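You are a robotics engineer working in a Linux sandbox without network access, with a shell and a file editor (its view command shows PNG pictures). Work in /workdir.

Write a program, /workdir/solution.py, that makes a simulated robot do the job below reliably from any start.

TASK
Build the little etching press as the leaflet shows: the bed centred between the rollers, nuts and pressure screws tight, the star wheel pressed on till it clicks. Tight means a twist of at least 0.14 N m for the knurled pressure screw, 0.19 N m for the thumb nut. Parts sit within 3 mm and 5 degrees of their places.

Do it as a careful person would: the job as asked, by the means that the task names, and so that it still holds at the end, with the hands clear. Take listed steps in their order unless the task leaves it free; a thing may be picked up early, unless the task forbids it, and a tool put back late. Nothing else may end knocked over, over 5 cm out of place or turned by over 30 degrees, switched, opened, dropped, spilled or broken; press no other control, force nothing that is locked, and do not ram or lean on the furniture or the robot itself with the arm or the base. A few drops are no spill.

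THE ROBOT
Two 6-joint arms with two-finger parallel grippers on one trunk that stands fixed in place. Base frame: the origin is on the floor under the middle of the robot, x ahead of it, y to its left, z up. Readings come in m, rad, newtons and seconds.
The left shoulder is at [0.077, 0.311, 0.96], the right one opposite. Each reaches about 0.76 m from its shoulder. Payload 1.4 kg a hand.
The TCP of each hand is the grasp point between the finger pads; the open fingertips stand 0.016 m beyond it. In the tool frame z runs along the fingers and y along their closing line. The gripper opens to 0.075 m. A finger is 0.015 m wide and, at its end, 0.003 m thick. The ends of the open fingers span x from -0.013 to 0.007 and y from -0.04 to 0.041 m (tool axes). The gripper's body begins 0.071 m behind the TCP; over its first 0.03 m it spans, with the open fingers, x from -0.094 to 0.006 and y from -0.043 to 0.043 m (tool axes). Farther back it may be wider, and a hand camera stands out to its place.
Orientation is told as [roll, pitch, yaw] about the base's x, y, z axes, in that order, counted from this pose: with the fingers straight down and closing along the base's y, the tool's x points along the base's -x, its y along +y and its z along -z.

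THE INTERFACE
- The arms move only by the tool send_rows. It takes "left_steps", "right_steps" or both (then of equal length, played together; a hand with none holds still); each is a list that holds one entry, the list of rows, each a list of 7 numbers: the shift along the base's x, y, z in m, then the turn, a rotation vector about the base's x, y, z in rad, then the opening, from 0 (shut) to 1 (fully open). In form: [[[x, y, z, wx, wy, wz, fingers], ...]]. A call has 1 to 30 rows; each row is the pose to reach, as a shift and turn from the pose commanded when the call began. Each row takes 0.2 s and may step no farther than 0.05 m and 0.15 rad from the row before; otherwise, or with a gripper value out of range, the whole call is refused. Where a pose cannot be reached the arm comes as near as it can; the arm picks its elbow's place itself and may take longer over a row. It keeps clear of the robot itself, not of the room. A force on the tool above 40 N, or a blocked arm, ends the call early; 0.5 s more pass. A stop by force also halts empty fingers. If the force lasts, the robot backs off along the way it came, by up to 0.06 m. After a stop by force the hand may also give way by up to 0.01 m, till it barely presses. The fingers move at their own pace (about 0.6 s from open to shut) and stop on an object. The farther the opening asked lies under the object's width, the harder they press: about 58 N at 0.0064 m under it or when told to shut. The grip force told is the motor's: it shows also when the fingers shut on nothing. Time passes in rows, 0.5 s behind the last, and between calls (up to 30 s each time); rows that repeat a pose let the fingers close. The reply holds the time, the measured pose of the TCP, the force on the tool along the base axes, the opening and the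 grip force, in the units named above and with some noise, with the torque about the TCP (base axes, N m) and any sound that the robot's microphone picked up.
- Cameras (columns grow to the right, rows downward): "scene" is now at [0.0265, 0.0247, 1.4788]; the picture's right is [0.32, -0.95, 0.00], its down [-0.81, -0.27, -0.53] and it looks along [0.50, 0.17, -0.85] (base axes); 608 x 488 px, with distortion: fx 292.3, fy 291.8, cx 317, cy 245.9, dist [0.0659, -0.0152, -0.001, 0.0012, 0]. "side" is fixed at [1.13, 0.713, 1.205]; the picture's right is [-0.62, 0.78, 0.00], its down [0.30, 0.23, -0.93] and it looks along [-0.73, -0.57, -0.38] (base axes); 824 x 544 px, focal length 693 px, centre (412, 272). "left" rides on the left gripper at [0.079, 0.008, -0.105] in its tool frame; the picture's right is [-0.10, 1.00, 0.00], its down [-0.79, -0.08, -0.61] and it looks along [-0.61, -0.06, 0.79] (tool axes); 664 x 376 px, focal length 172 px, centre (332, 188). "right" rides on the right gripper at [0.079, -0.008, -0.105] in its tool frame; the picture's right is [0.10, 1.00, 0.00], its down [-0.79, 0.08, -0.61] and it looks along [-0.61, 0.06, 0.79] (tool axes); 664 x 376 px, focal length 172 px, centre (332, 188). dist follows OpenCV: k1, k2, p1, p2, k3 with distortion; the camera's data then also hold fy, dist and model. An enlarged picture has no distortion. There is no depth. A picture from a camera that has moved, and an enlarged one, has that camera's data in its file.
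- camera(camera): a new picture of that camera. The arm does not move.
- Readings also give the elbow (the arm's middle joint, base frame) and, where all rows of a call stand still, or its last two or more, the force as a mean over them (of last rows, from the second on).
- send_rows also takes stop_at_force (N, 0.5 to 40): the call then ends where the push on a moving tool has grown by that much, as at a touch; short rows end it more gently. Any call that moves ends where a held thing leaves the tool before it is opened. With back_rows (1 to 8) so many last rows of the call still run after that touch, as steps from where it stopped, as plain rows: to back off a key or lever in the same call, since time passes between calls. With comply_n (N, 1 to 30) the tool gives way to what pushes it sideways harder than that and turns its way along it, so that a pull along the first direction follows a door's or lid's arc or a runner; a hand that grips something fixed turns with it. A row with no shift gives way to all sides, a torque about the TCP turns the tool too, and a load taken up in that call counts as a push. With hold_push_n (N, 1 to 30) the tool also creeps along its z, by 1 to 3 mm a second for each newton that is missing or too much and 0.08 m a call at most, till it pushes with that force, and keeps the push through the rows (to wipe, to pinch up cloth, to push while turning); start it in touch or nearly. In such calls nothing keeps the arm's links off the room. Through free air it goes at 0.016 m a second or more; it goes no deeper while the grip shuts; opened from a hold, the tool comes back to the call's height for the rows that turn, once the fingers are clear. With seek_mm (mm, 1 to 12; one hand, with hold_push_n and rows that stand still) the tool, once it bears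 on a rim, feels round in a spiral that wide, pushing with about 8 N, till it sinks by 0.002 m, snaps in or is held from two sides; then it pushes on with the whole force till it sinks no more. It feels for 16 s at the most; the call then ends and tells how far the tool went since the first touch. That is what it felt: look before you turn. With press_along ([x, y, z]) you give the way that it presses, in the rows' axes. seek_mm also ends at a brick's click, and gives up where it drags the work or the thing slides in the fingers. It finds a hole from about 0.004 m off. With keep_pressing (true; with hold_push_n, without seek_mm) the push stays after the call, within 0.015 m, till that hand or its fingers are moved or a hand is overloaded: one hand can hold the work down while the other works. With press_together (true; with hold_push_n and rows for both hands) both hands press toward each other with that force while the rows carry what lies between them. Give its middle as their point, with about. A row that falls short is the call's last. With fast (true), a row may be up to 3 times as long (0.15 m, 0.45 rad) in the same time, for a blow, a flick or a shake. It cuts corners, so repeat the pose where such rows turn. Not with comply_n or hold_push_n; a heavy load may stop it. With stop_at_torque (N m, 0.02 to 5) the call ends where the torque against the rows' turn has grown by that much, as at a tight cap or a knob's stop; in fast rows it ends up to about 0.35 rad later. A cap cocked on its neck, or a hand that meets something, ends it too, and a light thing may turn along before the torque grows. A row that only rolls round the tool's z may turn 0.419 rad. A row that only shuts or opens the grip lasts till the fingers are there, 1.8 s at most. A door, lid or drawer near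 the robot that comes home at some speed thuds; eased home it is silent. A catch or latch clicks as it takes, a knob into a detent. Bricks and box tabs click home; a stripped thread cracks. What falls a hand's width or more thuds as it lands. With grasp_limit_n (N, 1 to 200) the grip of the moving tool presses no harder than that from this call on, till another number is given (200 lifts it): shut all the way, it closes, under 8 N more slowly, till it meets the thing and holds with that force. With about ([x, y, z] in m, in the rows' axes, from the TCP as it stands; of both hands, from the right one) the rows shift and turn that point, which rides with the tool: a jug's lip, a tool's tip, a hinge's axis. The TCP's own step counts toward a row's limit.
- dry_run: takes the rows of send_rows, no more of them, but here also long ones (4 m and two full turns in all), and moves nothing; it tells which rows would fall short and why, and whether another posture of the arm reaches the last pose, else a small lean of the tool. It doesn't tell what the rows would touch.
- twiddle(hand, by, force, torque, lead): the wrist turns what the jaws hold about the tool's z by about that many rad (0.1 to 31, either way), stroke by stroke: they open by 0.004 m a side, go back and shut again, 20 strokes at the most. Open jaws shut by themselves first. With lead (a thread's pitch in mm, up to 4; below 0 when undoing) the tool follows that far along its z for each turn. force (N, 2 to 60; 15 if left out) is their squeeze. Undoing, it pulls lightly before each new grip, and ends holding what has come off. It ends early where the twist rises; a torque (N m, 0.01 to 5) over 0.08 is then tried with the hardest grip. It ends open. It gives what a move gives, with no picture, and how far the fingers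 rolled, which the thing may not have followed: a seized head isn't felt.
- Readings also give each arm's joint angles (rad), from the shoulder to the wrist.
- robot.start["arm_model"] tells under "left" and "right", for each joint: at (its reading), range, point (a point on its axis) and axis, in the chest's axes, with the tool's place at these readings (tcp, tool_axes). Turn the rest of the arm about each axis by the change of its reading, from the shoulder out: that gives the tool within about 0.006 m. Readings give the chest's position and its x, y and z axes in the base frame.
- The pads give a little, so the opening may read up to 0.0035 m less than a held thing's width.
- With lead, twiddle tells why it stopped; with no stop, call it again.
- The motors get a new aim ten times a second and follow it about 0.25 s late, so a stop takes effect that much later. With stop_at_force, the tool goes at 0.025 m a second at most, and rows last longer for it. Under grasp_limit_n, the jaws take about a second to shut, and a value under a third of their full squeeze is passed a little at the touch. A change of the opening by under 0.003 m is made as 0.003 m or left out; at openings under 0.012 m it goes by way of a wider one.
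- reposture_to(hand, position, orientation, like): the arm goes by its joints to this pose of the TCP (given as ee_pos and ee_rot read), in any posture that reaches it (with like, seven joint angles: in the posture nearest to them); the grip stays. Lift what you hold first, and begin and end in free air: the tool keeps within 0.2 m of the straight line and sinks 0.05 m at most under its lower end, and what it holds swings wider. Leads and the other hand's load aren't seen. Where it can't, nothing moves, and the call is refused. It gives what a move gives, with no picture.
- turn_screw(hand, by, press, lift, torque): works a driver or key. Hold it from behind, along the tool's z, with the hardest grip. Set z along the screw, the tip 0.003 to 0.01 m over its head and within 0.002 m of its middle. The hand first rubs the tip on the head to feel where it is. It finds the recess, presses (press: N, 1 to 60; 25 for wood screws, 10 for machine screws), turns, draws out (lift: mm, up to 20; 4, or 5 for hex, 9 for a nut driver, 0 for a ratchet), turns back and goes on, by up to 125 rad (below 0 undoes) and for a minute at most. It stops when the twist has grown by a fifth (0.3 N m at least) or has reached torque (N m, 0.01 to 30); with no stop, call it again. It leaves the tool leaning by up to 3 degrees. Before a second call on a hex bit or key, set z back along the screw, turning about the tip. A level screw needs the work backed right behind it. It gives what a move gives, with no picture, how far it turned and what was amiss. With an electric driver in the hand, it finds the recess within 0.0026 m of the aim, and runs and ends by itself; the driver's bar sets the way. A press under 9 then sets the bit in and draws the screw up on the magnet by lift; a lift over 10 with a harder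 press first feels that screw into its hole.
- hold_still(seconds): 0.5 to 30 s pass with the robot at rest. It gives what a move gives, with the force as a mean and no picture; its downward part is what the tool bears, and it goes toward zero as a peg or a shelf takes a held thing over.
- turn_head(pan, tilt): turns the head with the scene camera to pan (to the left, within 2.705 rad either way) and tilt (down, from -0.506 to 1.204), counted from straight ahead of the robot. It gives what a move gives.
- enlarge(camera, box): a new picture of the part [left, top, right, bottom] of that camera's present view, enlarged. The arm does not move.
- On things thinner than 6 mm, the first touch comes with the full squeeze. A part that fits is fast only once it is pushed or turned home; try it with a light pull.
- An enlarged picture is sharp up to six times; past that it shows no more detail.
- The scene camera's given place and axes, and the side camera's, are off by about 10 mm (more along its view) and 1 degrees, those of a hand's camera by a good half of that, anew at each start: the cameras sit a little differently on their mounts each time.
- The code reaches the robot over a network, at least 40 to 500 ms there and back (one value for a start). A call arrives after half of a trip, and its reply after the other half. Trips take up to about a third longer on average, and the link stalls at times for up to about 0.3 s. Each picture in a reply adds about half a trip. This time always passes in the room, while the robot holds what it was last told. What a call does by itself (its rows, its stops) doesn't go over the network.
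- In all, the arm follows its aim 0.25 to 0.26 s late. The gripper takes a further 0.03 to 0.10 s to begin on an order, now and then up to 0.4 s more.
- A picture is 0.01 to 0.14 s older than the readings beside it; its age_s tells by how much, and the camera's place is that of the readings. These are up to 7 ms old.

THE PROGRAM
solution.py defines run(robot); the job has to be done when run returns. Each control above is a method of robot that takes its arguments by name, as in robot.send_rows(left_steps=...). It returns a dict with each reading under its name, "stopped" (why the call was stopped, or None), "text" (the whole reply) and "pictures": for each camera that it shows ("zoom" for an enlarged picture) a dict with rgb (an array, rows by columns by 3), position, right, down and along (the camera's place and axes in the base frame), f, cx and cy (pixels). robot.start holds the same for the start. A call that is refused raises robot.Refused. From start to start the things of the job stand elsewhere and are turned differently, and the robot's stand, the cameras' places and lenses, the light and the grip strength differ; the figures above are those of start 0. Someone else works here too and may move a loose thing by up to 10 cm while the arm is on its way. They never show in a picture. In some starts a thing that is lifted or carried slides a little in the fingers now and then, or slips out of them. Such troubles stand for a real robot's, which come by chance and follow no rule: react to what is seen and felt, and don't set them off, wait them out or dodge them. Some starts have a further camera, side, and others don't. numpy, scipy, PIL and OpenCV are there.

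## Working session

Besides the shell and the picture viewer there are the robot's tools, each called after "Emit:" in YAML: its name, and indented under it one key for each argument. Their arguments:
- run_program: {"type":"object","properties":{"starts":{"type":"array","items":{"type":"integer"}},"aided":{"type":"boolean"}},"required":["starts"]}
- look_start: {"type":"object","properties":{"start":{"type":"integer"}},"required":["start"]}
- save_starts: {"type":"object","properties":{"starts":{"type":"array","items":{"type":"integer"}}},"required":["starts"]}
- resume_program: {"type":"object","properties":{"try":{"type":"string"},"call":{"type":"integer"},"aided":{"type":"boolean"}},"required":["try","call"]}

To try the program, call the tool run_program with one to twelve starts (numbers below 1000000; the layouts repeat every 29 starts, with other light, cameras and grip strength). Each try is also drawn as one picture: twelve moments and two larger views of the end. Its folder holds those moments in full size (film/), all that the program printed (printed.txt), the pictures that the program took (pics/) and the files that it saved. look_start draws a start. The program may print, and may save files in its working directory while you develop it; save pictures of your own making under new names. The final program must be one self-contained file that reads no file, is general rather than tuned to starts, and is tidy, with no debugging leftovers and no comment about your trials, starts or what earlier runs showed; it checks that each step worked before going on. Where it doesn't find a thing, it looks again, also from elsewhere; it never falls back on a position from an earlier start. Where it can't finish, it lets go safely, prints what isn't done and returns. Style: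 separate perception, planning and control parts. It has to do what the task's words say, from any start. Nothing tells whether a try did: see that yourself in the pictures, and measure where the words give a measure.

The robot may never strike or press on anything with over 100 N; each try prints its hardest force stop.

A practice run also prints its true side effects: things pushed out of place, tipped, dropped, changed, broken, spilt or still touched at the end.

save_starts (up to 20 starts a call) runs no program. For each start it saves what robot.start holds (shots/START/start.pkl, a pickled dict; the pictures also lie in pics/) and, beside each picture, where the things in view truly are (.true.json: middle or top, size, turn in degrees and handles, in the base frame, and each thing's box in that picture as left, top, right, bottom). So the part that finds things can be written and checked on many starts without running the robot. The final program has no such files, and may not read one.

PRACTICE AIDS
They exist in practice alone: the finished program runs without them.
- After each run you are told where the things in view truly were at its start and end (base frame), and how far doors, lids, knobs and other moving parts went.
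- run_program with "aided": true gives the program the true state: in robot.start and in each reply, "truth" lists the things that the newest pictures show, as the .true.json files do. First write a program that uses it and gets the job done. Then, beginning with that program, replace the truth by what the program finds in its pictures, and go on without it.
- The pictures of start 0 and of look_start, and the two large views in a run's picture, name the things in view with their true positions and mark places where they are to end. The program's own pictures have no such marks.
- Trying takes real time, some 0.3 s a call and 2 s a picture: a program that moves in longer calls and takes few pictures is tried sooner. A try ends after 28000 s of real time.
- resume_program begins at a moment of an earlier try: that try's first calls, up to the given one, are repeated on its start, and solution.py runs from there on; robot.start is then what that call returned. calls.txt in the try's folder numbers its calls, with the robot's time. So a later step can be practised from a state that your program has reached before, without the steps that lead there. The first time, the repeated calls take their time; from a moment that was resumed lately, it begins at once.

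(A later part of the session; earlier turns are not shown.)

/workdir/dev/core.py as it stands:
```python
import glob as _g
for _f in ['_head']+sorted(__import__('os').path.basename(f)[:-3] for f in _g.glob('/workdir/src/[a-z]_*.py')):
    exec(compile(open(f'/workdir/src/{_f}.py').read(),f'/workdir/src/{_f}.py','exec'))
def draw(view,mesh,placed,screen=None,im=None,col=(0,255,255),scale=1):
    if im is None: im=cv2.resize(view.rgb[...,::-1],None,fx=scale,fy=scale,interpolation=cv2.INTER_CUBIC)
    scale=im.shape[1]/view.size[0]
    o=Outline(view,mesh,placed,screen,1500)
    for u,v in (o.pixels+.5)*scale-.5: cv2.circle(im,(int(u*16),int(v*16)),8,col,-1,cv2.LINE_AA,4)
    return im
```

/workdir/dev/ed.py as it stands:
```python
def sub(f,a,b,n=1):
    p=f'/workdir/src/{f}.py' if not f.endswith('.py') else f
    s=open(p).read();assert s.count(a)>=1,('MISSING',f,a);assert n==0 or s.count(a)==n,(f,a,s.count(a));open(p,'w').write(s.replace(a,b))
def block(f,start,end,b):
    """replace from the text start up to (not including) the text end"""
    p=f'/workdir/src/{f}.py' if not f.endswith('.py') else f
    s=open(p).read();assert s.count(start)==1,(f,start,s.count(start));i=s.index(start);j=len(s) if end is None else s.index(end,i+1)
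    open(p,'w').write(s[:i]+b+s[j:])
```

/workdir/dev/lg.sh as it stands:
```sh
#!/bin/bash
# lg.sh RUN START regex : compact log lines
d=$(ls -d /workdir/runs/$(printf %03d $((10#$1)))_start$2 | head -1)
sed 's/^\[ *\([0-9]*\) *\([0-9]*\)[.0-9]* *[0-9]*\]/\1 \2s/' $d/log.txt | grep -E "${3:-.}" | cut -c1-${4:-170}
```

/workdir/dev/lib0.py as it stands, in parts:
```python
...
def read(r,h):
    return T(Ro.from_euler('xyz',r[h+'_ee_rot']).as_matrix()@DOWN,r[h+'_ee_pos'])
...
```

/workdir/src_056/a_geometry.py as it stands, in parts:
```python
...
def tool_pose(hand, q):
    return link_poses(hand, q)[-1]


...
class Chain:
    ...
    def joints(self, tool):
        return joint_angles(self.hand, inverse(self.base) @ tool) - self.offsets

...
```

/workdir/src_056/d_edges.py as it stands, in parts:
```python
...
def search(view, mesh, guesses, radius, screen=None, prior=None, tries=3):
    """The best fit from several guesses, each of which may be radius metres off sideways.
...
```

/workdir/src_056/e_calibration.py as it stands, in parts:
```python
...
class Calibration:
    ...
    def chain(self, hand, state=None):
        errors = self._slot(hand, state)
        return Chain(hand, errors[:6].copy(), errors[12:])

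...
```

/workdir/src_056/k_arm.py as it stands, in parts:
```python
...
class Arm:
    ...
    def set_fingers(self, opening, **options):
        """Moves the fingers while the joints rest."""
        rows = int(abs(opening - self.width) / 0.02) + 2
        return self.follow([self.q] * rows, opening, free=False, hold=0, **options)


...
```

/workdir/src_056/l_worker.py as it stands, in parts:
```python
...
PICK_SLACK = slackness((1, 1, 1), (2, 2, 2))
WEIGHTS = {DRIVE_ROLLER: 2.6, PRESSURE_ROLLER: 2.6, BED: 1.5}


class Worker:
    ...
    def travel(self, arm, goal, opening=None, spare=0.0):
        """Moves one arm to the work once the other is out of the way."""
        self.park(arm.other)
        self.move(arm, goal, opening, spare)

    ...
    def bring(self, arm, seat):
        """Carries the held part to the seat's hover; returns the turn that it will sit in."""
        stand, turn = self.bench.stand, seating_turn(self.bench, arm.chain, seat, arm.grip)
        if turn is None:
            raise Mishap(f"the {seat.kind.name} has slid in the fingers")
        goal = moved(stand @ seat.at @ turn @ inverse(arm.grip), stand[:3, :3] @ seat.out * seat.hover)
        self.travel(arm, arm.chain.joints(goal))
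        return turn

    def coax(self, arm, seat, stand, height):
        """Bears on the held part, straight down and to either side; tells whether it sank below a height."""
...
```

```bash
cd /workdir; dev/lg.sh 56 153 | grep -E "^(24[3-9]|25[0-9]|29[5-9]|30[0-2]) " | cut -c1-160 | tail -50
```

```text
249 337s lying 125 scene thumb nut r0 0.50 e4 f1753 [579.6, 439.9, 738.5] 0.0
249 337s lying 126 scene bearing block r90 0.45 e1 f1753 [566.8, 445.1, 748.6] 64.8
249 337s lying 127 scene thumb nut r0 0.52 e4 f1753 [579.7, 440.1, 738.7] 0.0
249 337s lying 128 scene thumb nut r42 0.56 e8 f1753 [575.5, 440.6, 745.0] -82.4
249 337s lying 129 scene thumb nut r90 0.52 e5 f1753 [584.8, 445.0, 749.4] -116.5
249 337s lying 130 scene thumb nut r179 0.48 e2 f1753 [580.2, 437.2, 754.5] 180.0
250 337s lying 131 scene thumb nut r0 0.45 e-0 f1750 [646.3, 146.9, 738.9] 0.0
250 337s lying 132 scene thumb nut r0 0.43 e-1 f1750 [646.6, 146.9, 738.6] 0.0
250 337s lying 133 scene thumb nut r42 0.48 e2 f1750 [648.8, 152.5, 743.5] -177.5
250 337s lying 134 scene thumb nut r90 0.46 e0 f1750 [647.2, 158.2, 753.5] -138.4
250 337s lying 135 scene thumb nut r179 0.62 e3 f1750 [649.0, 151.9, 752.9] 180.0
250 337s lying 136 scene thumb nut r179 0.65 e6 f1750 [648.6, 151.8, 753.8] 180.0
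251 337s lying 137 scene thumb nut r0 0.45 e-0 f1753 [579.7, 439.8, 738.4] 0.0
251 337s lying 138 scene bearing block r90 0.48 e6 f1753 [568.4, 448.9, 748.9] 64.6
251 337s lying 139 scene thumb nut r0 0.45 e0 f1753 [579.9, 440.2, 738.0] 0.0
251 337s lying 140 scene thumb nut r42 0.57 e9 f1753 [580.7, 441.3, 743.4] -117.3
251 337s lying 141 scene thumb nut r90 0.47 e2 f1753 [570.1, 434.2, 751.2] -9.9
251 337s lying 142 scene thumb nut r179 0.58 e5 f1753 [581.4, 439.8, 754.7] 180.0
252 337s lying 143 scene thumb nut r0 0.44 e-1 f1750 [642.7, 154.0, 739.0] 0.0
252 337s lying 144 scene thumb nut r0 0.44 e-1 f1750 [642.7, 154.2, 738.9] 0.0
252 337s lying 145 scene thumb nut r179 0.63 e5 f1750 [649.6, 152.3, 752.7] 180.0
252 337s lying 146 scene thumb nut r179 0.66 e6 f1750 [648.9, 151.2, 753.9] 180.0
253 337s lying 147 scene thumb nut r0 0.42 e-2 f1751 [646.3, 147.6, 738.6] 0.0
253 337s lying 148 scene thumb nut r0 0.46 e1 f1751 [646.1, 147.6, 738.7] 0.0
253 337s lying 149 scene thumb nut r179 0.58 e4 f1751 [650.0, 152.1, 752.1] 180.0
253 337s lying 150 scene thumb nut r179 0.67 e8 f1751 [650.1, 152.4, 752.0] 180.0
254 337s lying 151 scene screw holder r0 0.93 e122 f1758 [565.1, -401.7, 737.9] 102.8
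255 337s track 152 scene 0.73 n445 f1131 innov [-0.0, 0.1, 0.0, 0.1, -0.2, 0.3] resid [-0.0, 0.0, 0.0, 0.0, -0.0, 0.0]
256 337s in seat bearing block scene 0.540 135 [-4.2, -3.4, -13.5, 19.6, -5.7, -21.4]
258 351s track 153 left 0.74 n711 f439 innov [-1.5, -0.2, -0.6, 0.5, 2.0, -4.4] resid [-1.1, -0.1, -0.5, 0.5, 1.3, -2.2]
259 351s in seat bearing block left 0.351 414 [6.7, 5.4, 4.1, -4.6, 20.6, -10.8]
298 495s lying 164 left bearing block r0 0.46 e2 f330 [407.3, -17.2, 739.3] 1.0
298 495s lying 165 left bearing block r0 0.47 e2 f330 [445.3, -324.9, 739.2] 148.3
298 495s lying 166 left bearing block r0 0.46 e1 f330 [449.5, -443.1, 737.8] 16.1
298 495s lying 167 left bearing block r0 0.54 e4 f330 [354.9, -374.1, 738.6] 140.5
299 495s lying 168 left bearing block r0 0.85 e27 f1034 [341.5, -372.6, 739.0] 13.2
299 495s lying 169 left thumb nut r0 0.91 e15 f1034 [361.1, -402.6, 738.5] 0.0
299 495s ADDED bearing block [341.49, -372.62, 738.99] [0.0, 0.0, 0.0] 0.855
299 495s TRANSFER bearing block right 0.484  None tilt 35.000
302 506s lying 170 right bearing block r0 0.24 e-81 f670 [369.1, -355.3, 738.7] 19.1
302 506s lying 171 right bearing block r0 0.22 e-92 f670 [367.2, -356.3, 740.3] 15.2
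302 506s lying 172 right bearing block r0 0.15 e-137 f670 [350.0, -362.0, 742.2] 8.4
302 506s lying 173 right bearing block r0 0.27 e-70 f670 [370.1, -354.9, 738.8] 18.7
302 506s lying 174 right bearing block r0 0.18 e-117 f670 [353.8, -359.9, 739.7] 18.3
302 506s lying 175 right bearing block r0 0.30 e-57 f670 [381.8, -350.6, 736.7] 13.0
302 506s lying 176 right bearing block r0 0.16 e-129 f670 [350.4, -360.8, 739.6] 19.4
302 506s lying 177 right bearing block r0 0.33 e-42 f670 [382.6, -353.5, 742.4] 14.2
302 506s lying 178 right bearing block r0 0.14 e-142 f670 [347.0, -362.1, 738.1] 21.0
302 506s MISHAP the bearing block is not where it was 
302 506s SNAPSHOT mishap302 call 302
```

```bash
cd /workdir/dev; cat > slips.py <<'E'
import sys,glob,re,os
from core import *
for d in sorted(glob.glob('/workdir/runs/0[45]*_start*')):
    run=int(os.path.basename(d)[:3])
    if run in (47,54,55) or not os.path.exists(d+'/log.txt') or not os.path.exists(d+'/moves.txt'): continue
    L=open(d+'/log.txt').read().split('\n')
    M={}
    for l in open(d+'/moves.txt'):
        p=l.split()
        try: M[int(p[0])]=(p[1],np.array(p[5:11],float)/1000)
        except: pass
    last=None;lift=None
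    for i,l in enumerate(L):
        if 'TRANSFER' in l: last=l
        if ' width ' in l: lift=l
        if 'MISHAP' in l and ('left the tool' in l or 'not in the hand' in l):
            c=int(l.split()[0]); k=max(x for x in M if x<=c); h,q=M[k]
            hand='left' if h=='l' else 'right'
            t=tool_pose(hand,q)
            c0=int(lift.split()[0]); k0=max(x for x in M if x<=c0); t0=tool_pose(hand,M[k0][1])
            kind=re.search(r'TRANSFER (.*?) (left|right)',last).group(1)
            added=next((x for x in L[i:i+400] if 'ADDED '+kind in x),'')
            m=re.search(r'\[(.*?)\] (\[.*?\])?',added)
            print(os.path.basename(d),kind[:12].ljust(12),'dt',int(l.split()[1][:-1])-int(lift.split()[1][:-1]),'from',t0[:2,3].round(2),'at',t[:2,3].round(2),'h %.2f'%(t[2,3]-t0[2,3]),'tool' if 'left the tool' in l else 'seen',m.group(0) if m else 'LOST')
E
python slips.py
```

```text
Traceback (most recent call last):
  File "/workdir/dev/slips.py", line 17, in <module>
    c=int(l.split()[0]); k=max(x for x in M if x<=c); h,q=M[k]
ValueError: invalid literal for int() with base 10: '['
```

```bash
cd /workdir/dev; grep MISHAP ../runs/056_start153/log.txt | head -2; sed -i "s/L=open(d+'\/log.txt').read().split('\\\\n')/L=[re.sub(r'^\\\\[ *(\\\\d+) +(\\\\d+s)\\\\]',r'\\\\1 \\\\2',x) for x in open(d+'\/log.txt').read().split('\\\\n')]/" slips.py; python slips.py
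```

```text
[ 240  329.0  324] MISHAP the left arm was stopped on its way: stopped in row 7 (left hand): the held thing left the tool; the commanded pose is now the measured one 
[ 302  506.6  472] MISHAP the bearing block is not where it was Traceback (most recent call last):
  File "/workdir/dev/slips.py", line 17, in <module>
    c=int(l.split()[0]); k=max(x for x in M if x<=c); h,q=M[k]
ValueError: invalid literal for int() with base 10: '['
```

```bash
cd /workdir/dev; python - <<'E'
import re
s=open('slips.py').read()
i=s.index('    L=');j=s.index('\n',i)
s=s[:i]+"    L=[re.sub(r'^\\[ *(\\d+) +(\\d+)\\.\\d+ +\\d+\\]',r'\\1 \\2s',x) for x in open(d+'/log.txt').read().splitlines()]"+s[j:]
open('slips.py','w').write(s)
E
python slips.py
```

```text
041_start20 bed          dt 12 from [0.51 0.3 ] at [0.32 0.15] h 0.18 seen LOST
041_start21 bridge       dt 5 from [0.53 0.52] at [0.53 0.51] h 0.20 tool LOST
042_start13 pressure scr dt 155 from [ 0.69 -0.25] at [0.6  0.09] h 0.17 seen LOST
044_start20 bed          dt 6 from [0.51 0.3 ] at [0.5  0.29] h 0.22 tool [414.9, 296.15, 741.47] [0.0, 0.0, 0.0]
044_start5 star wheel   dt 24 from [0.55 0.03] at [0.58 0.19] h 0.02 seen LOST
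046_start10 bed          dt 8 from [0.51 0.19] at [0.48 0.17] h 0.21 tool [433.91, 200.15, 737.96] [0.0, 0.0, 0.0]
046_start12 bearing bloc dt 4 from [ 0.53 -0.34] at [ 0.54 -0.34] h 0.04 seen [433.41, -330.94, 749.05] [90.0, 0.0, 0.0]
046_start20 thumb nut    dt 7 from [ 0.37 -0.16] at [ 0.37 -0.15] h 0.18 tool [410.86, -296.54, 740.74] [0.0, 0.0, 0.0]
048_start12 thumb nut    dt 6 from [ 0.31 -0.24] at [ 0.31 -0.23] h 0.21 tool [350.02, -353.69, 737.09] [0.0, 0.0, 0.0]
048_start24 thumb nut    dt 5 from [ 0.49 -0.25] at [ 0.49 -0.25] h 0.04 seen [506.32, -290.1, 738.91] [0.0, 0.0, 0.0]
048_start55 bearing bloc dt 7 from [ 0.54 -0.3 ] at [ 0.45 -0.25] h 0.04 tool [356.72, -108.15, 754.79] [90.0, 0.0, 0.0]
048_start55 bridge       dt 8 from [0.37 0.32] at [0.47 0.24] h 0.21 tool [460.51, 245.39, 742.88] [0.0, 0.0, 0.0]
048_start55 thumb nut    dt 7 from [ 0.37 -0.16] at [ 0.37 -0.15] h 0.22 tool [418.47, -259.29, 740.36] [0.0, 0.0, 0.0]
048_start55 star wheel   dt 10 from [ 0.6  -0.11] at [ 0.57 -0.05] h 0.05 tool LOST
050_start117 bearing bloc dt 8 from [ 0.33 -0.41] at [ 0.51 -0.25] h 0.14 tool [407.78, -369.75, 751.45] [0.0, 90.0, 0.0]
050_start121 bed          dt 7 from [0.44 0.29] at [0.45 0.19] h 0.22 tool [542.35, 286.72, 741.04] [0.0, 0.0, 0.0]
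052_start125 bearing bloc dt 4 from [0.37 0.03] at [0.38 0.03] h 0.04 seen [383.97, 79.98, 752.47] [90.0, 0.0, 0.0]
052_start125 bridge       dt 6 from [0.64 0.42] at [0.63 0.42] h 0.20 tool [649.55, 427.65, 742.05] [0.0, 0.0, 0.0]
053_start137 bridge       dt 9 from [0.72 0.06] at [0.71 0.07] h 0.20 tool [677.53, 59.73, 748.61] [90.0, 0.0, 0.0]
053_start139 bearing bloc dt 4 from [ 0.48 -0.  ] at [ 0.48 -0.  ] h 0.04 seen [489.22, 30.58, 748.09] [90.0, 0.0, 0.0]
053_start142 bridge       dt 9 from [0.37 0.32] at [0.54 0.18] h 0.22 tool [512.5, 212.79, 740.42] [0.0, 0.0, 0.0]
053_start143 thumb nut    dt 6 from [ 0.32 -0.13] at [ 0.44 -0.04] h 0.13 tool [388.28, 30.37, 750.06] [0.0, 179.0, 0.0]
056_start146 bearing bloc dt 7 from [ 0.33 -0.05] at [0.42 0.  ] h 0.17 tool [531.29, -83.6, 740.54] [0.0, 0.0, 0.0]
056_start152 thumb nut    dt 6 from [ 0.43 -0.32] at [ 0.5  -0.18] h 0.14 tool [464.58, -316.28, 751.55] [0.0, 179.0, 0.0]
056_start152 thumb nut    dt 3 from [ 0.44 -0.26] at [ 0.44 -0.26] h 0.03 seen [400.31, -266.2, 753.28] [0.0, 90.0, 0.0]
056_start153 bearing bloc dt 6 from [0.34 0.02] at [0.42 0.02] h 0.21 tool [341.49, -372.62, 738.99] [0.0, 0.0, 0.0]
056_start155 thumb nut    dt 5 from [ 0.37 -0.28] at [ 0.41 -0.21] h 0.09 tool [375.69, -325.4, 750.07] [0.0, 179.0, 0.0]
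056_start157 bearing bloc dt 3 from [ 0.53 -0.34] at [ 0.53 -0.34] h 0.04 seen [528.19, -318.1, 738.25] [0.0, 0.0, 0.0]
```

```bash
cd /workdir; cat dev/harness.py | sed -n 1,200p | cut -c1-220; for s in 146 152 153 155 157; do echo $s; dev/lg.sh 56 $s 'SNAPSHOT|MISHAP' | grep -B1 MISHAP | cut -c1-100; done; grep -n "grasp_limit" src/*.py
```

```text
"""dev only: logging of fits, state snapshots for resume_program"""
import core,os,pickle,io,time,json,sys
from core import *
LOG=[None];N=[0];T0=time.time();ROBOT=[None]
def log(*a):
    if a==(None,): return
    if LOG[0] is None: LOG[0]=open('log.txt','a')
    r=ROBOT[0]
    print(f'[{r.calls if r else 0:4d} {r.t if r else 0:6.1f} {time.time()-T0:4.0f}]',*[np.round(x,2).tolist() if isinstance(x,np.ndarray) else f'{x:.3f}' if isinstance(x,float) else x for x in a],file=LOG[0],flush=True)
core.log=log
SEEN={}
def watch(T):
    for t in T:
        if t['name'] in ('press stand','press bed'):
            v=np.r_[np.array(t['centre'])*1000,t['yaw']];o=SEEN.get(t['name'])
            if (o is None or np.abs(v-o).max()>1.5) and (t['name']=='press stand' or abs(v[2]-841)<2): log('MOVED',t['name'],v);SEEN[t['name']]=v
class Abort(BaseException): pass
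class Counted:
    def __init__(s,r,calls=0): s._r=r;s.calls=calls;s.t=r.start.get('time_s',0);s.start=r.start;s.Refused=r.Refused;s.truth=r.start.get('truth')
    def __getattr__(s,n):
        f=getattr(s._r,n)
        def g(**k):
            out=f(**k);s.calls+=1;s.t=out.get('time_s',s.t)
            if out.get('truth') is not None: s.truth=out['truth'];watch(s.truth)
            for key in out:
                if 'out of reach' in key: log('SHORT',key[:5],out[key])
            if out.get('stopped'): log('STOP',out['stopped'])
            for l in out.get('text','').split('\n') if n!='enlarge' else ():
                if l and not l.startswith(('left','right','time_s','chest','head pan')) and not out.get('stopped'): log('TEXT',l[:200])
            odd=[k for k in out if not k.startswith(('left','right','time_s','chest','head pan','text','pictures','stopped','truth'))]
            return out
        return g
def save(shot,mesh,placed,screen,tag,fit=None):
    os.makedirs('ov',exist_ok=True);N[0]+=1
    im=draw(shot,mesh,placed,screen);cv2.putText(im,tag,(4,im.shape[0]-8),0,.6,(255,255,255),2)
    cv2.imwrite(f'ov/{N[0]:04d}.jpg',im,[1,88]);return N[0]
_track=Eyes.track
def track(s,shot,mesh,predict,play,screen,sure=SURE):
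    before=predict(s.calibration.state);f=_track(s,shot,mesh,predict,play,screen,sure)
    tag=f'{shot.name} {f.score:.2f} n{f.count} f{shot.f:.0f}'
    log('track',save(shot,mesh,f.placed,screen,tag),tag,'innov',(pose_twist(inverse(before)@f.placed)*1000).round(1),'resid',(pose_twist(inverse(predict(s.calibration.state))@f.placed)*1000).round(1));return f
Eyes.track=track
_lying=Eyes.lying
def lying(s,shot,kind,rest,guesses,radius,without=(),*a,**k):
    r=_lying(s,shot,kind,rest,guesses,radius,without,*a,**k)
    if (shot.f>1000 or shot.name!='scene') and (r.score>.45 or len(guesses)<4 and not rest.turn.any()):
        tag=f'{shot.name} {kind.name} r{norm(rest.turn)/DEG:.0f} {r.score:.2f} e{r.evidence:.0f} f{shot.f:.0f}'
        log('lying',save(shot,kind.mesh,inverse(shot.camera)@r.at,shot.screen(s.bench,kind,r.at,without),tag),tag,(r.at[:3,3]*1000).round(1),'%.1f'%(yaw_of(r.at)/DEG))
    return r
Eyes.lying=lying
KINDS={k.name:k for k in PARTS+(STAND,HOLDER,CRADLE)}
SEATS=[s for g in LEAFLET for s in g]
def snapshot(obj,name):
    if name=='mishap': name+=str(ROBOT[0].calls);MISHAPS.append(len(obj.done))
    class P(pickle.Pickler):
        def persistent_id(s,o): return 'robot' if isinstance(o,Counted) else o.name if isinstance(o,Kind) else 'seat%d'%SEATS.index(o) if isinstance(o,Seat) else None
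    with open(f'state_{name}.pkl','wb') as f: P(f).dump((ROBOT[0].calls,obj))
    log('SNAPSHOT',name,'call',ROBOT[0].calls)
    if MISHAPS.count(len(obj.done))>=4 or 'stop%s'%name in open('/workdir/dev/flags.txt').read().split(): raise Abort
MISHAPS=[]
def restore(path):
    class U(pickle.Unpickler):
        def find_class(s,m,n): return getattr(ROBOT[0],'Refused',Mishap) if n=='Refused' else super().find_class(m,n)
        def persistent_load(s,i): return ROBOT[0] if i=='robot' else SEATS[int(i[4:])] if i.startswith('seat') else KINDS[i]
    calls,obj=U(open(path,'rb')).load()
    if ROBOT[0]: ROBOT[0].calls=calls
    return obj
def wrap_robot(r): ROBOT[0]=Counted(r);return ROBOT[0]
def start_number(): return int(os.getcwd().split('start')[-1].split('_')[0])
def compare(bench):
    from layouts import layout
    L=layout(start_number());S=[m for k,m in L if k is STAND][0];W=S@inverse(bench.stand)
    log('stand err',(pose_twist(inverse(S)@bench.stand)*1000).round(1))
    for k,m in L:
        c=[W@t.at for t in bench.things if t.kind is k]
        if k is STAND: continue
        if not c: log('MISSING',k.name,m[:3,3]);continue
        a=min(c,key=lambda a:norm(apply(a,k.middle)-apply(m,k.middle)));log(' ',k.name,((apply(a,k.middle)-apply(m,k.middle))*1000).round(1),'%.1f'%(wrap(yaw_of(a)-yaw_of(m),math.pi)/DEG))
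_closely=Eyes.closely
def closely(s,shot,mesh,at,spread,screen,radius):
    fits=[];_r=core.refine
    def refine(*a,**k): fits.append(_r(*a,**k));return fits[-1]
    core.refine=refine
    try: r=_closely(s,shot,mesh,at,spread,screen,radius)
    finally: core.refine=_r
    f=max(fits,key=lambda f:f.score);name=[k.name for k in KINDS.values() if k.mesh is mesh]
    tag=f'{shot.name} {name[0] if name else ""} {f.score:.2f} n{f.count} f{shot.f:.0f}'
    log('close',save(shot,mesh,f.placed if r is None else inverse(shot.camera)@r,screen,tag),tag,None if r is None else (pose_twist(inverse(at)@r)*1000).round(1));return r
Eyes.closely=closely
def resumed():
    """the snapshot named in /workdir/dev/resume.txt, if this run begins later than time 0"""
    if ROBOT[0].start.get('time_s',0)<1: return None
    path=open('/workdir/dev/resume.txt').read().strip();log('RESUME',path);return restore(path)
_follow=Arm.follow
def follow(s,postures,opening=None,lead=0.0,free=True,hold=1,**o):
    q0=s.q;r=_follow(s,postures,opening,lead,free,hold,**o);f=lambda v:' '.join('%5.0f'%x for x in v*1000)
    with open('moves.txt','a') as F: print(ROBOT[0].calls,s.hand[0],len(postures),int(free),'q',f(s.q),'| step',f(postures[-1]-q0),'| err',f(s.q-postures[-1]),'| bias',f(s.bias),file=F)
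    return r
Arm.follow=follow

def truth(w,arm,seat,tag):
    r=ROBOT[0]
    if r.start.get('truth') is None and r.truth is None or tag not in open('/workdir/dev/flags.txt').read().split(): return
    at=w.bench.stand@seat.at;w.eyes.shot_of(arm,seat.kind,at,.012)
    T=[t for t in (r.truth or []) if seat.kind.name.split()[-1] in t['name'] and norm(np.array(t['centre'])-apply(at,seat.kind.middle))<.04 and 'holder' not in t['name']]
    log('TRUTH',tag,[(t['centre'],t['yaw'],t['tilt']) for t in T],'F',arm.force,'M',arm.moment,'w %.4f'%arm.width,arm.reply[arm.hand+'_grasp_force'])
core.truth=truth

def rel(arm,seat,turn,stand,h=0): return (pose_twist(inverse(stand@seat.at@shift(z=h))@arm.tool@arm.grip@inverse(turn))*1000).round(1)
core.rel=rel

core.snapshot=snapshot;core.compare=compare
def main(robot):
    robot=wrap_robot(robot);old=resumed()
    if old is not None:
        def init(s,r): s.__dict__.update(old.__dict__)
        core.Builder.__init__=init
    try:
        if 'exp' in open('/workdir/dev/flags.txt').read().split():
            import exp;return exp.main(old)
        core.run(robot)
    except Abort: log('ABORT')
    except Exception:
        import traceback;log(traceback.format_exc());raise
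146
212 286s SNAPSHOT 3 call 212
227 307s MISHAP the left arm was stopped on its way: stopped in row 7 (left hand): the held thing le
152
626 932s SNAPSHOT 9 call 626
628 936s MISHAP the thumb nut is not where it was 
--
738 1133s SNAPSHOT 10 call 738
751 1153s MISHAP the right arm was stopped on its way: stopped in row 6 (right hand): the held thing
751 1153s SNAPSHOT mishap751 call 751
790 1209s MISHAP the thumb nut is not in the hand 
153
224 304s SNAPSHOT 4 call 224
240 329s MISHAP the left arm was stopped on its way: stopped in row 7 (left hand): the held thing le
240 329s SNAPSHOT mishap240 call 240
302 506s MISHAP the bearing block is not where it was 
302 506s SNAPSHOT mishap302 call 302
381 714s MISHAP no bearing block is in sight 
381 714s SNAPSHOT mishap381 call 381
458 925s MISHAP no bearing block is in sight 
155
615 962s SNAPSHOT 10 call 615
629 981s MISHAP the hand does not get to the thumb nut 
629 981s SNAPSHOT mishap629 call 629
653 1006s MISHAP the right arm was stopped on its way: stopped in row 4 (right hand): the held thing
157
204 288s SNAPSHOT 4 call 204
222 315s MISHAP the bearing block is not in the hand 
222 315s SNAPSHOT mishap222 call 222
234 336s MISHAP the bearing block is not where it was 
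src/l_worker.py:157:        arm.set_fingers(0.0, grasp_limit_n=HARDEST_GRIP)
src/l_worker.py:350:            arm.set_fingers(0.0, grasp_limit_n=HARDEST_GRIP)
src/m_threads.py:177:        ran = arm.follow(forth, 0.0, push, free=False, fast=True, grasp_limit_n=grip)
```

```bash
cd /workdir/dev; python - <<'E'
from ed import *
sub('l_worker','''        arm.set_fingers(0.0, grasp_limit_n=HARDEST_GRIP)
        log('width',arm.width,arm.force)''','''        arm.set_fingers(0.0, grasp_limit_n=CARRYING_GRIPS.get(kind, HARDEST_GRIP))
        log('width',arm.width,arm.force,arm.reply[arm.hand+'_grasp_force'])''')
sub('l_worker','''WEIGHTS = {DRIVE_ROLLER: 2.6, PRESSURE_ROLLER: 2.6, BED: 1.5}
''','''WEIGHTS = {DRIVE_ROLLER: 2.6, PRESSURE_ROLLER: 2.6, BED: 1.5}
CARRYING_GRIPS = {BLOCK: 16, NUT: 12, SCREW: 12}
''')
sub('l_worker','''        self.travel(arm, arm.chain.joints(goal))
        return turn
''','''        self.travel(arm, arm.chain.joints(goal))
        arm.set_fingers(0.0, grasp_limit_n=HARDEST_GRIP)
        return turn
''')
E
echo "released stop5 stop4" > flags.txt; sed -i 's/ stop4//' flags.txt; echo /workdir/runs/056_start153/state_4.pkl > resume.txt; cat ../src/m_threads.py
```

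```text
# ======================================================================================
# Control: nuts and screws. The wrist can't stand over them, so the whole hand swings about the thread.
# ======================================================================================
class Thread:
    """In mm the pitch, how far over its seat the thread takes hold, and from where on it surely hasn't; tight in N m."""

    def __init__(self, pitch, catch, amiss, tight):
        self.pitch, self.catch, self.amiss, self.tight = pitch / 1000, catch / 1000, amiss / 1000, tight


THREADS = {NUT: Thread(1.0, 6.2, 8, 0.19), SCREW: Thread(1.25, 6.7, 10, 0.14)}
QUICK_STEP, TURN_STEP, SLOW_STEP = 0.28, 0.2, 0.13
FIRST_TURN, HOLDING_TURN, SEATED = 45 * DEG, 20 * DEG, 0.001
TURN_GRIP, RESISTANCE = 36, 0.1
FEELING_REACH, IN_THE_MOUTH, THREAD_PLAY = 0.003, 0.0027, 0.0018


def dip_onto_thread(worker, arm, seat, stand):
    """Lets the held nut or screw down from just over its thread, and bears on it lightly."""
    point = arm.grip[:3, 3]
    goal = arm.dipped(arm.tool, point, worker.height(arm, seat, stand) - seat.entry + 0.004)
    for force in (0, 1.5, 3):
        if worker.height(arm, seat, stand) > max(THREADS[seat.kind].catch, seat.entry - 0.003):
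            arm.press(goal, point, -force * EZ)
            log('dip', force, worker.offset(arm, seat, stand) * 1000, arm.force)


def feel_for_thread(worker, arm, seat, stand):
    """Draws the held part to and fro over the thread's end until it sinks in or is held from the sides.

    Gives the stand's pose and whether it came to that."""
    point, deep, off = arm.grip[:3, 3], worker.depthward(arm), worker.offset(arm, seat, stand)
    over = moved(arm.tool, deep * (off @ deep) / 2 - off * [1, 1, 0] - 0.001 * EZ)
    for way in (-deep, deep)[::1 if off @ deep > 0 else -1] * 2:
        if off[2] < seat.entry - IN_THE_MOUTH:
            break
        arm.press(moved(over, FEELING_REACH * way), point, 2 * (way - EZ), 6)
        stand = worker.sight(arm, seat, stand)
        before, off = off, worker.offset(arm, seat, stand)
        log('felt', (off * 1000).round(1), arm.force)
        if norm((off - before)[:2]) < THREAD_PLAY and norm(off[:2]) < FEELING_REACH:
            return stand, True
    return stand, off[2] < seat.entry - IN_THE_MOUTH


def sink_to_thread(worker, arm, seat, turn, stand):
    """Lets a part that is on its stud or in its hole down to where the thread begins; tells whether it got there."""
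    thread = THREADS[seat.kind]
    for force in (1.5, 3):
        if worker.height(arm, seat, stand) > thread.amiss - 0.0008:
            goal = moved(stand @ seat.at @ turn @ inverse(arm.grip), (thread.catch - 0.001) * EZ)
            arm.press(goal, arm.grip[:3, 3], -force * EZ)
            stand = worker.sight(arm, seat, stand)
            log('sink', rel(arm, seat, turn, stand), arm.force)
    return worker.height(arm, seat, stand) < thread.amiss


def start_thread(worker, arm):
    """Gives the held part a part of a turn; tells whether there was room for enough of it to take hold."""
    point, yaw = arm.grip[:3, 3], heading(arm.tool)
    at = pose(position=apply(arm.tool, point))
    stroke = Stroke(worker.bench, arm.chain, arm.held, at, 0, (inverse(pose(rot_z(yaw), at[:3, 3])) @ arm.tool)[None])
    if not (stroke.worth and stroke.end < yaw < stroke.begin + 0.2):
        return False
    postures = arm.chain.joints(stroke.tools(at, swing(yaw, max(stroke.end, yaw - FIRST_TURN), SLOW_STEP)))
    arm.follow(postures, lead=np.array([arm.bend(q, point, -3 * EZ) for q in postures]), free=False)
    log('first turn', (yaw - stroke.end) / DEG)
    return yaw - stroke.end > HOLDING_TURN


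def stands_pull(arm):
    """Whether the held part stays down under a light pull."""
    point, before = arm.grip[:3, 3], arm.tool
    free_rise = 0.004 + arm.chain.jacobian(arm.q, point)[2] @ arm.bend(arm.q, point, 3 * EZ)
    arm.press(moved(before, 0.004 * EZ), point, 3 * EZ)
    rise = apply(arm.tool, point)[2] - apply(before, point)[2]
    log('pull', rise * 1000, arm.force, free_rise * 1000)
    return rise < 0.3 * free_rise


def put_on_thread(worker, arm, seat, for_good=True):
    """Stands the held nut or screw on its thread and lets it go; for good, it first gets a part of a turn."""
    thread, turn = THREADS[seat.kind], worker.bring(arm, seat)
    stand = worker.seen_stand(arm)
    for aside in worker.asides(arm):
        stand = worker.line_up(arm, seat, turn, stand, aside)
        dip_onto_thread(worker, arm, seat, stand)
        stand = worker.sight(arm, seat, stand)
        log('seen', rel(arm, seat, turn, stand))
        stand, found = feel_for_thread(worker, arm, seat, stand)
        if found and sink_to_thread(worker, arm, seat, turn, stand) and not (for_good and start_thread(worker, arm)):
            break
        if for_good and stands_pull(arm):
            break
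        if not worker.draw_back(arm, seat, stand):
            break
    else:
        raise Mishap(f"the {seat.kind.name} does not find its thread")
    thing = worker.release(arm, TURN_HOVER * EZ)
    thing.at, thing.fitted = moved(seat.at if for_good else stand @ seat.at, thread.catch * EZ), for_good
    truth(worker, arm, seat, 'released')


class Turner:
    """Runs down and tightens a nut or a screw that is on its thread, with the hand that swings best there."""

    def __init__(self, worker, thing, seat):
        self.worker, self.thing, self.seat, self.thread = worker, thing, seat, THREADS[thing.kind]
        self.at = worker.bench.stand @ thing.at
        self.stroke = max((Stroke(worker.bench, chain, thing, self.at, self.height, thing.kind.grasps[:len(STEEP_TILTS)])
                           for chain in worker.chains.values()), key=lambda stroke: stroke.worth)
        if not self.stroke.worth:
            raise Mishap(f"no hand can turn the {thing.kind.name}")
        self.arm, self.opening = worker.arms[self.stroke.hand], thing.kind.width + TURN_SPARE + 0.002
        self.middle, self.span = (self.stroke.begin + self.stroke.end) / 2, self.stroke.begin - self.stroke.end
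        self.idle, self.deeper = [0.06], 0.0
        log('stroke', self.arm.hand, self.stroke.begin/DEG, self.stroke.end/DEG, math.acos(-self.stroke.grasp[2,2])/DEG)

    @property
    def height(self):
        return max(self.thing.at[2, 3] - self.seat.at[2, 3], 0)

    @property
    def barely_on(self):
        return self.height > self.thread.catch - 0.7 * self.thread.pitch

    def look(self, stand=None):
        """Measures where the part is, trusting its distance little; given the stand, how far it is over its seat."""
        kind, eyes = self.thing.kind, self.worker.eyes
        shot = eyes.shot_of(self.arm, kind, moved(self.at, -0.004 * EZ), 0.012)
        seen = eyes.closely(shot, kind.mesh, self.at, variances([0.0015, 0.0015, 0.003], [0.01, 0.01, 0.001]),
                            shot.screen(self.worker.bench, kind, self.at, [self.thing]), 0.008)
        if seen is None or not eyes.coloured(shot, kind, seen):
            return False
        sight = unit(apply(seen, kind.solids[0][0][:3, 3]) - shot.camera[:3, 3])
        if stand is None:
            self.at = pose(self.at[:3, :3], seen[:3, 3] + 0.6 * sight * (sight @ (self.at - seen)[:3, 3]))
            return True
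        nearby = eyes.stand_nearby(shot, stand)
        home = (stand if nearby is None else nearby) @ self.seat.at
        upward = EZ - 0.9 * sight * sight[2]
        height = upward @ (seen - home)[:3, 3] / upward[2]
        self.at, self.thing.at = moved(home, height * EZ), moved(self.seat.at, height * EZ)
        log('height', (apply(inverse(home), seen[:3, 3]) * 1000).round(1), height * 1000)
        return apart(seen, self.at)[0] < 0.008

    def inspect(self):
        """With the hand over the part, measures how far that still has to go."""
        arm = self.arm
        arm.set_fingers(self.opening)
        if apart(arm.tool, self.at)[0] < 0.06:
            arm.straight(moved(arm.tool, TURN_HOVER * EZ), 0.012)
        self.worker.travel(arm, arm.chain.joints(moved(self.stroke.tools(self.at, self.middle), TURN_HOVER * EZ)))
        stand = self.worker.seen_stand(arm)
        self.at = stand @ self.thing.at
        if not self.look(stand):
            self.worker.bench.things.remove(self.thing)
            raise Mishap(f"the {self.thing.kind.name} is not on its thread")

    def swing_back(self, yaw):
        """Opens the fingers, swings the hand back to a heading and notes how deep the part lies between them."""
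        arm = self.arm
        now = self.middle + wrap(heading(arm.tool) - self.middle)
        back = arm.chain.joints(self.stroke.tools(self.at, swing(now, yaw, QUICK_STEP)))
        arm.follow([arm.q, arm.q, *back], self.opening, fast=True)
        log('  back', ((apply(arm.tool, PINCH) - apply(self.stroke.tools(self.at, yaw), PINCH)) * 1000).round(1))
        self.look()
        arm.settle(self.stroke.tools(self.at, yaw), PINCH, slackness((3, 3, 2.5), (4, 4, 15)), 2)
        self.deeper = (apply(arm.tool, PINCH) - self.at[:3, 3]) @ rot_z(yaw)[:, 0]

    def turn(self, begin, end, grip):
        """Grips and turns; returns the twist beyond that of a free turn, or None if the fingers slid off."""
        arm, slowly = self.arm, self.barely_on
        tools = self.stroke.tools(self.at, swing(begin, end, SLOW_STEP if slowly else TURN_STEP), self.deeper)
        forth = [arm.q] * (3 if arm.opening else 0) + list(arm.chain.joints(tools))
        push = np.array([arm.bend(q, PINCH, -2 * EZ * slowly) for q in forth])
        ran = arm.follow(forth, 0.0, push, free=False, fast=True, grasp_limit_n=grip)
        astray = apply(arm.tool, PINCH) - apply(tools[-1], PINCH)
        log('  forth', (begin - end) / DEG, (astray * 1000).round(1), 'F', arm.force, 'M', arm.moment[2], 'w %.4f' % arm.width, arm.reply[arm.hand + '_grasp_force'], 'h %.1f' % (self.height * 1000))
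        truth(self.worker, arm, self.seat, 'turn' if self.height > 0.0003 else 'stop')
        drop = min(self.thread.pitch * (begin - end) / (2 * math.pi), self.height)
        self.at, self.thing.at = moved(self.at, -drop * EZ), moved(self.thing.at, -drop * EZ)
        if not ran or arm.width < self.thing.kind.width - 0.004 or norm(astray[:2]) > 0.009:
            return None
        twist = arm.moment[2] - np.median(self.idle)
        if twist < RESISTANCE:
            self.idle.append(arm.moment[2])
        return twist

    def turn_until(self, wanted, yaws, grip=TURN_GRIP):
        """One stroke with halts at the headings; tells whether the twist was reached, or gives None."""
        self.swing_back(yaws[0])
        for begin, end in zip(yaws, yaws[1:]):
            twist = self.turn(begin, end, grip)
            if twist is None or twist > wanted:
                return None if twist is None else True
        return False

    def run_down(self):
        """Long strokes, near the seat bit by bit; tells whether the part then resists."""
        a_stroke = self.thread.pitch * self.span / (2 * math.pi)
        for _ in range(int((1.1 * self.height + 0.001) / a_stroke) + 1):
            bits = 1 if self.height > a_stroke + 0.0003 else int(self.span / (35 * DEG)) + 1
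            resists = self.turn_until(RESISTANCE, np.linspace(self.stroke.begin, self.stroke.end, bits + 1))
            if resists is not False:
                return bool(resists) or self.height < SEATED
        return False

    def tighten(self):
        """Winds the wrist up in small steps; tells whether the twist got safely over the tight one."""
        yaws = self.middle + np.linspace(1, -1, 8) * min(0.2, self.span / 2)
        return any(self.turn_until(self.thread.tight + 0.07, yaws, grip) for grip in (40, 45, 50))

    def work(self):
        tight = 0
        for _ in range(8):
            self.inspect()
            if self.height < min(tight, 2.5) * SEATED:
                self.thing.at = self.seat.at
                return
            self.arm.straight(self.stroke.tools(self.at, self.middle), 0.01)
            tight = tight + 1 if self.run_down() and self.tighten() else 0
        raise Mishap(f"the {self.thing.kind.name} does not get tight")
```

Emit:
resume_program:
  try: "056_start153"
  call: 224

```text
start 153: the program ran to its end; ended at 472 s after 115 calls; force stops 0; side effects: none; picture: runs/057_start153/film.png
truly, at the start (base frame, m): press stand middle [0.5, -0.031, 0.825], turned -92.0 degrees; long drive roller middle [0.374, 0.349, 0.765], turned -20.0 degrees; short pressure roller middle [0.446, 0.322, 0.765], turned 141.0 degrees; press bed middle [0.447, 0.137, 0.751], turned -97.0 degrees; bearing block middle [0.337, 0.014, 0.754], turned 77.0 degrees; bridge middle [0.564, 0.447, 0.748], turned -25.0 degrees; bearing block middle [0.329, -0.225, 0.754], turned -1.0 degrees; bridge middle [0.631, 0.16, 0.748], turned -154.0 degrees; knurled pressure screw middle [0.548, -0.365, 0.768], turned -77.0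 degrees; thumb nut middle [0.391, -0.338, 0.747], turned 110.0 degrees; thumb nut middle [0.441, -0.328, 0.747], turned -96.0 degrees; knurled pressure screw middle [0.562, -0.423, 0.768], turned -77.0 degrees; thumb nut middle [0.448, -0.448, 0.747], turned -58.0 degrees; thumb nut middle [0.355, -0.395, 0.747], turned -98.0 degrees; star wheel middle [0.491, -0.203, 0.754], turned -46.0 degrees; roller cradle middle [0.413, 0.341, 0.747], turned -120.0 degrees
truly, at the end (base frame, m): press stand middle [0.5, -0.031, 0.825], turned -92.0 degrees; long drive roller middle [0.5, -0.042, 0.812], turned -2.0 degrees; short pressure roller middle [0.499, -0.032, 0.854], turned -2.0 degrees; press bed middle [0.5, -0.03, 0.841], turned -92.0 degrees; bearing block middle [0.501, 0.028, 0.874], turned 88.0 degrees; bridge middle [0.564, 0.447, 0.748], turned -25.0 degrees; bearing block middle [0.498, -0.09, 0.875], turned -92.0 degrees; bridge middle [0.633, 0.16, 0.748], turned -154.0 degrees; knurled pressure screw middle [0.548, -0.365, 0.768], turned -77.0 degrees; thumb nut middle [0.391, -0.338, 0.747], turned 110.0 degrees; thumb nut middle [0.441, -0.328, 0.747], turned -96.0 degrees; knurled pressure screw middle [0.562, -0.423, 0.768], turned -77.0 degrees; thumb nut middle [0.448, -0.448, 0.747], turned -58.0 degrees; thumb nut middle [0.355, -0.395, 0.747], turned -98.0 degrees; star wheel middle [0.491, -0.203, 0.754], turned -46.0 degrees; leaflet middle [0.806, -0.094, 0.873], turned -95.0 degrees
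trouble: the left arm was stopped on its way: stopped in row 7 (left hand): the held thing left the tool; the commanded pose is now the measured one
trouble: the left arm was stopped on its way: stopped in row 6 (left hand): the held thing left the tool; the commanded pose is now the measured one
```

```bash
cd /workdir; dev/lg.sh 57 153 'TRANSFER|MISHAP|ADDED|DONE|STATE|width|lifted|close.*block' 170; cd dev; python slips.py | tail -2
```

```text
224 304s TRANSFER bearing block left 0.572  None tilt 50.000
229 316s close 2 left bearing block 0.78 n523 f760 [-0.3, -1.2, -0.1, 0.7, 5.6, 0.3]
233 320s close 3 left bearing block 0.80 n565 f812 [0.3, 1.0, 0.2, 0.1, 8.2, 1.7]
234 321s width 0.024 [-0.8, 0.7, -0.6] 0.100
235 323s lifted [4.6, 3.9, 0.2, -9.2, 15.9, 8.4] [-0.7, 0.1, -2.6] [-0.07, -0.01, -0.04] [-3.46, 2.33, 3.64, 13.71, -1.88, -0.94]
236 323s close 4 left bearing block 0.79 n511 f818 [0.2, 0.3, -0.2, 7.7, 2.0, 2.2]
239 328s MISHAP the left arm was stopped on its way: stopped in row 7 (left hand): the held thing left the tool; the commanded pose is now the measured one 
248 336s ADDED bearing block [507.95, 227.93, 737.89] [0.0, 0.0, 0.0] 0.811
249 336s TRANSFER bearing block left 0.594  None tilt 50.000
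253 344s close 10 left bearing block 0.82 n525 f727 [0.4, -2.5, 0.0, -3.9, 9.2, 4.9]
257 348s close 11 left bearing block 0.81 n516 f818 [-0.5, 0.0, 0.0, -4.0, 4.2, 0.8]
259 351s width 0.023 [0.5, 0.8, -0.6] 1.200
260 353s lifted [3.3, 0.9, -0.1, -0.3, 11.0, -2.7] [-0.3, -0.1, -2.1] [-0.03, -0.04, 0.02] [-2.9, 2.49, 0.33, 8.38, -1.07, -0.39]
261 353s close 12 left bearing block 0.81 n515 f813 [-0.1, 0.0, -0.1, -2.9, 13.3, -4.6]
264 357s MISHAP the left arm was stopped on its way: stopped in row 6 (left hand): the held thing left the tool; the commanded pose is now the measured one 
274 365s ADDED bearing block [614.62, 119.65, 749.34] [90.0, 0.0, 0.0] 0.828
275 365s TRANSFER bearing block left 0.086 makeshift [0.37, 0.07] tilt 120.000
279 379s close 26 left bearing block 0.81 n679 f763 [2.0, -1.1, 1.8, -3.0, -1.1, 9.0]
282 382s close 27 left bearing block 0.83 n739 f789 [0.4, 0.2, -0.5, -3.4, 1.4, 8.7]
283 384s width 0.026 [2.1, -0.2, 0.0] 12.800
284 386s lifted [-1.5, 0.5, -1.4, -2.0, -2.0, 0.1] [-1.0, -0.5, -1.3] [-0.03, -0.01, 0.02] [-0.07, -0.45, -6.11, 3.77, 0.86, 0.55]
285 386s close 28 left bearing block 0.83 n727 f771 [1.9, -0.6, -0.6, -3.1, 3.2, 12.2]
292 399s TRANSFER bearing block left 1.200 makeshift [0.38, 0.08] tilt 52.500
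297 414s close 32 left bearing block 0.82 n700 f775 [0.2, -0.0, -1.7, -1.2, -3.5, 8.2]
300 417s close 33 left bearing block 0.85 n769 f828 [0.0, 0.0, 0.2, 1.1, 0.3, 9.7]
301 418s width 0.026 [-0.4, 0.0, 0.5] 1.200
302 420s lifted [2.6, -3.4, 1.9, 10.7, -2.6, -12.0] [-0.6, 0.1, -2.2] [0.04, 0.0, 0.0] [-3.7, 7.85, 2.07, 6.75, -0.91, -1.08]
303 420s close 34 left bearing block 0.84 n766 f832 [0.3, -0.3, 0.7, 0.9, 2.1, 8.2]
310 432s TRANSFER bearing block left 0.594  None tilt 50.000
314 440s close 37 left bearing block 0.83 n522 f723 [-0.2, -0.9, -0.3, 0.9, 9.9, 0.1]
316 442s close 38 left bearing block 0.84 n521 f816 [-0.0, -0.3, -0.3, -0.1, 2.7, -3.2]
318 445s width 0.023 [-0.1, -0.5, 0.1] 2.400
319 447s lifted [1.1, 0.1, -0.2, -1.6, 7.0, -1.2] [0.7, -0.1, -1.8] [0.03, -0.03, -0.02] [0.33, -0.39, -2.4, 9.95, 1.26, 2.03]
320 447s close 39 left bearing block 0.82 n513 f825 [-0.7, 0.1, 0.1, 0.5, 2.9, -4.1]
324 451s close 41 left bearing block 0.83 n372 f655 [0.6, -0.0, 0.0, -0.1, 4.0, -1.7]
326 453s close 43 left bearing block 0.76 n379 f645 [-0.1, 0.0, -0.0, -1.1, -3.2, -2.9]
339 471s close 46 left bearing block 0.86 n269 f671 [0.4, -0.2, -0.1, 1.4, -7.2, 3.6]
339 471s DONE bearing block [0.0, 59.0]
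057_start153 bearing bloc dt 7 from [0.34 0.02] at [0.4  0.02] h 0.21 tool [507.95, 227.93, 737.89] [0.0, 0.0, 0.0]
057_start153 bearing bloc dt 6 from [0.49 0.24] at [0.51 0.14] h 0.16 tool [614.62, 119.65, 749.34] [90.0, 0.0, 0.0]
```

```bash
cd /workdir/dev; python - <<'E'
from ed import *
sub('l_worker','''        arm.set_fingers(0.0, grasp_limit_n=CARRYING_GRIPS.get(kind, HARDEST_GRIP))
''','''        arm.set_fingers(0.0, grasp_limit_n=CARRYING_GRIPS.get(kind, HARDEST_GRIP))
        arm.set_fingers(0.0)
''')
E
echo "released stop11" > flags.txt; echo /workdir/runs/056_start152/state_10.pkl > resume.txt
```

```text
(no output)
```

Emit:
resume_program:
  try: "056_start152"
  call: 738

```text
start 152: the program ran to its end; ended at 1448 s after 188 calls; force stops 0; side effects: none; picture: runs/058_start152/film.png
truly, at the start (base frame, m): press stand middle [0.534, 0.077, 0.825], turned -87.0 degrees; long drive roller middle [0.377, 0.412, 0.765], turned 0.0 degrees; short pressure roller middle [0.453, 0.41, 0.765], turned 160.0 degrees; press bed middle [0.457, 0.244, 0.751], turned -102.0 degrees; bearing block middle [0.323, -0.235, 0.754], turned 115.0 degrees; bridge middle [0.609, 0.406, 0.748], turned -35.0 degrees; bearing block middle [0.593, -0.266, 0.754], turned 109.0 degrees; bridge middle [0.543, 0.556, 0.748], turned 55.0 degrees; knurled pressure screw middle [0.537, -0.223, 0.768], turned -91.0 degrees; thumb nut middle [0.381, -0.229, 0.747], turned -95.0 degrees; thumb nut middle [0.43, -0.145, 0.747], turned -83.0 degrees; knurled pressure screw middle [0.536, -0.283, 0.768], turned -91.0 degrees; thumb nut middle [0.384, -0.163, 0.747], turned -93.0 degrees; thumb nut middle [0.433, -0.318, 0.747], turned -83.0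 degrees; star wheel middle [0.591, -0.115, 0.754], turned -178.0 degrees; screw holder middle [0.536, -0.253, 0.75], turned -91.0 degrees
truly, at the end (base frame, m): press stand middle [0.534, 0.073, 0.825], turned -90.0 degrees; long drive roller middle [0.534, 0.061, 0.812], turned 0.0 degrees; short pressure roller middle [0.533, 0.074, 0.854], turned 0.0 degrees; press bed middle [0.534, 0.074, 0.841], turned -90.0 degrees; bearing block middle [0.533, 0.133, 0.874], turned 90.0 degrees; bridge middle [0.534, 0.132, 0.898], turned -89.0 degrees; bearing block middle [0.534, 0.015, 0.874], turned 90.0 degrees; bridge middle [0.533, 0.014, 0.898], turned 91.0 degrees; knurled pressure screw middle [0.537, -0.223, 0.768], turned -91.0 degrees; thumb nut middle [0.489, 0.132, 0.909], turned -28.0 degrees; thumb nut middle [0.578, 0.014, 0.909], turned -70.0 degrees; knurled pressure screw middle [0.536, -0.283, 0.768], turned -91.0 degrees; thumb nut middle [0.577, 0.132, 0.909], turned -49.0 degrees; thumb nut middle [0.49, 0.014, 0.909], turned -158.0 degrees; star wheel middle [0.591, -0.115, 0.754], turned -178.0 degrees; roller cradle middle [0.416, 0.417, 0.747], turned -100.0 degrees
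trouble: the right arm was stopped on its way: stopped in row 7 (right hand): the held thing left the tool; the commanded pose is now the measured one
trouble: the thumb nut is not in the hand
```

```bash
cd /workdir; dev/lg.sh 58 152 'TRANSFER|MISHAP|ADDED|DONE|STATE|width' 150; cd dev; python slips.py | tail -9
```

```text
738 1134s TRANSFER thumb nut right 1.043  None tilt 40.000
749 1150s width 0.025 [0.0, -1.0, -0.4] 13.800
754 1156s MISHAP the right arm was stopped on its way: stopped in row 7 (right hand): the held thing left the tool; the commanded pose is now the meas
763 1164s ADDED thumb nut [452.88, -367.07, 752.8] [0.0, 179.0, 0.0] 0.764
764 1164s TRANSFER thumb nut right 1.200 makeshift [0.46, -0.33] tilt 135.000
780 1189s width 0.025 [0.1, 0.2, 0.8] 13.700
789 1204s TRANSFER thumb nut right 0.980  None tilt 50.000
801 1222s width 0.024 [-0.3, 0.2, -1.0] 14.900
804 1226s MISHAP the thumb nut is not in the hand 
813 1236s ADDED thumb nut [434.93, -328.96, 749.8] [0.0, 90.0, 0.0] 0.892
814 1236s TRANSFER thumb nut right 0.949  None tilt 55.000
827 1257s width 0.024 [0.2, 0.4, 0.5] 14.200
923 1441s DONE thumb nut [-44.0, -59.0]
056_start152 thumb nut    dt 6 from [ 0.43 -0.32] at [ 0.5  -0.18] h 0.14 tool [464.58, -316.28, 751.55] [0.0, 179.0, 0.0]
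056_start152 thumb nut    dt 3 from [ 0.44 -0.26] at [ 0.44 -0.26] h 0.03 seen [400.31, -266.2, 753.28] [0.0, 90.0, 0.0]
056_start153 bearing bloc dt 6 from [0.34 0.02] at [0.42 0.02] h 0.21 tool [341.49, -372.62, 738.99] [0.0, 0.0, 0.0]
056_start155 thumb nut    dt 5 from [ 0.37 -0.28] at [ 0.41 -0.21] h 0.09 tool [375.69, -325.4, 750.07] [0.0, 179.0, 0.0]
056_start157 bearing bloc dt 3 from [ 0.53 -0.34] at [ 0.53 -0.34] h 0.04 seen [528.19, -318.1, 738.25] [0.0, 0.0, 0.0]
057_start153 bearing bloc dt 7 from [0.34 0.02] at [0.4  0.02] h 0.21 tool [507.95, 227.93, 737.89] [0.0, 0.0, 0.0]
057_start153 bearing bloc dt 6 from [0.49 0.24] at [0.51 0.14] h 0.16 tool [614.62, 119.65, 749.34] [90.0, 0.0, 0.0]
058_start152 thumb nut    dt 6 from [ 0.43 -0.32] at [ 0.51 -0.16] h 0.16 tool [452.88, -367.07, 752.8] [0.0, 179.0, 0.0]
058_start152 thumb nut    dt 4 from [ 0.46 -0.3 ] at [ 0.45 -0.3 ] h 0.04 seen [434.93, -328.96, 749.8] [0.0, 90.0, 0.0]
```

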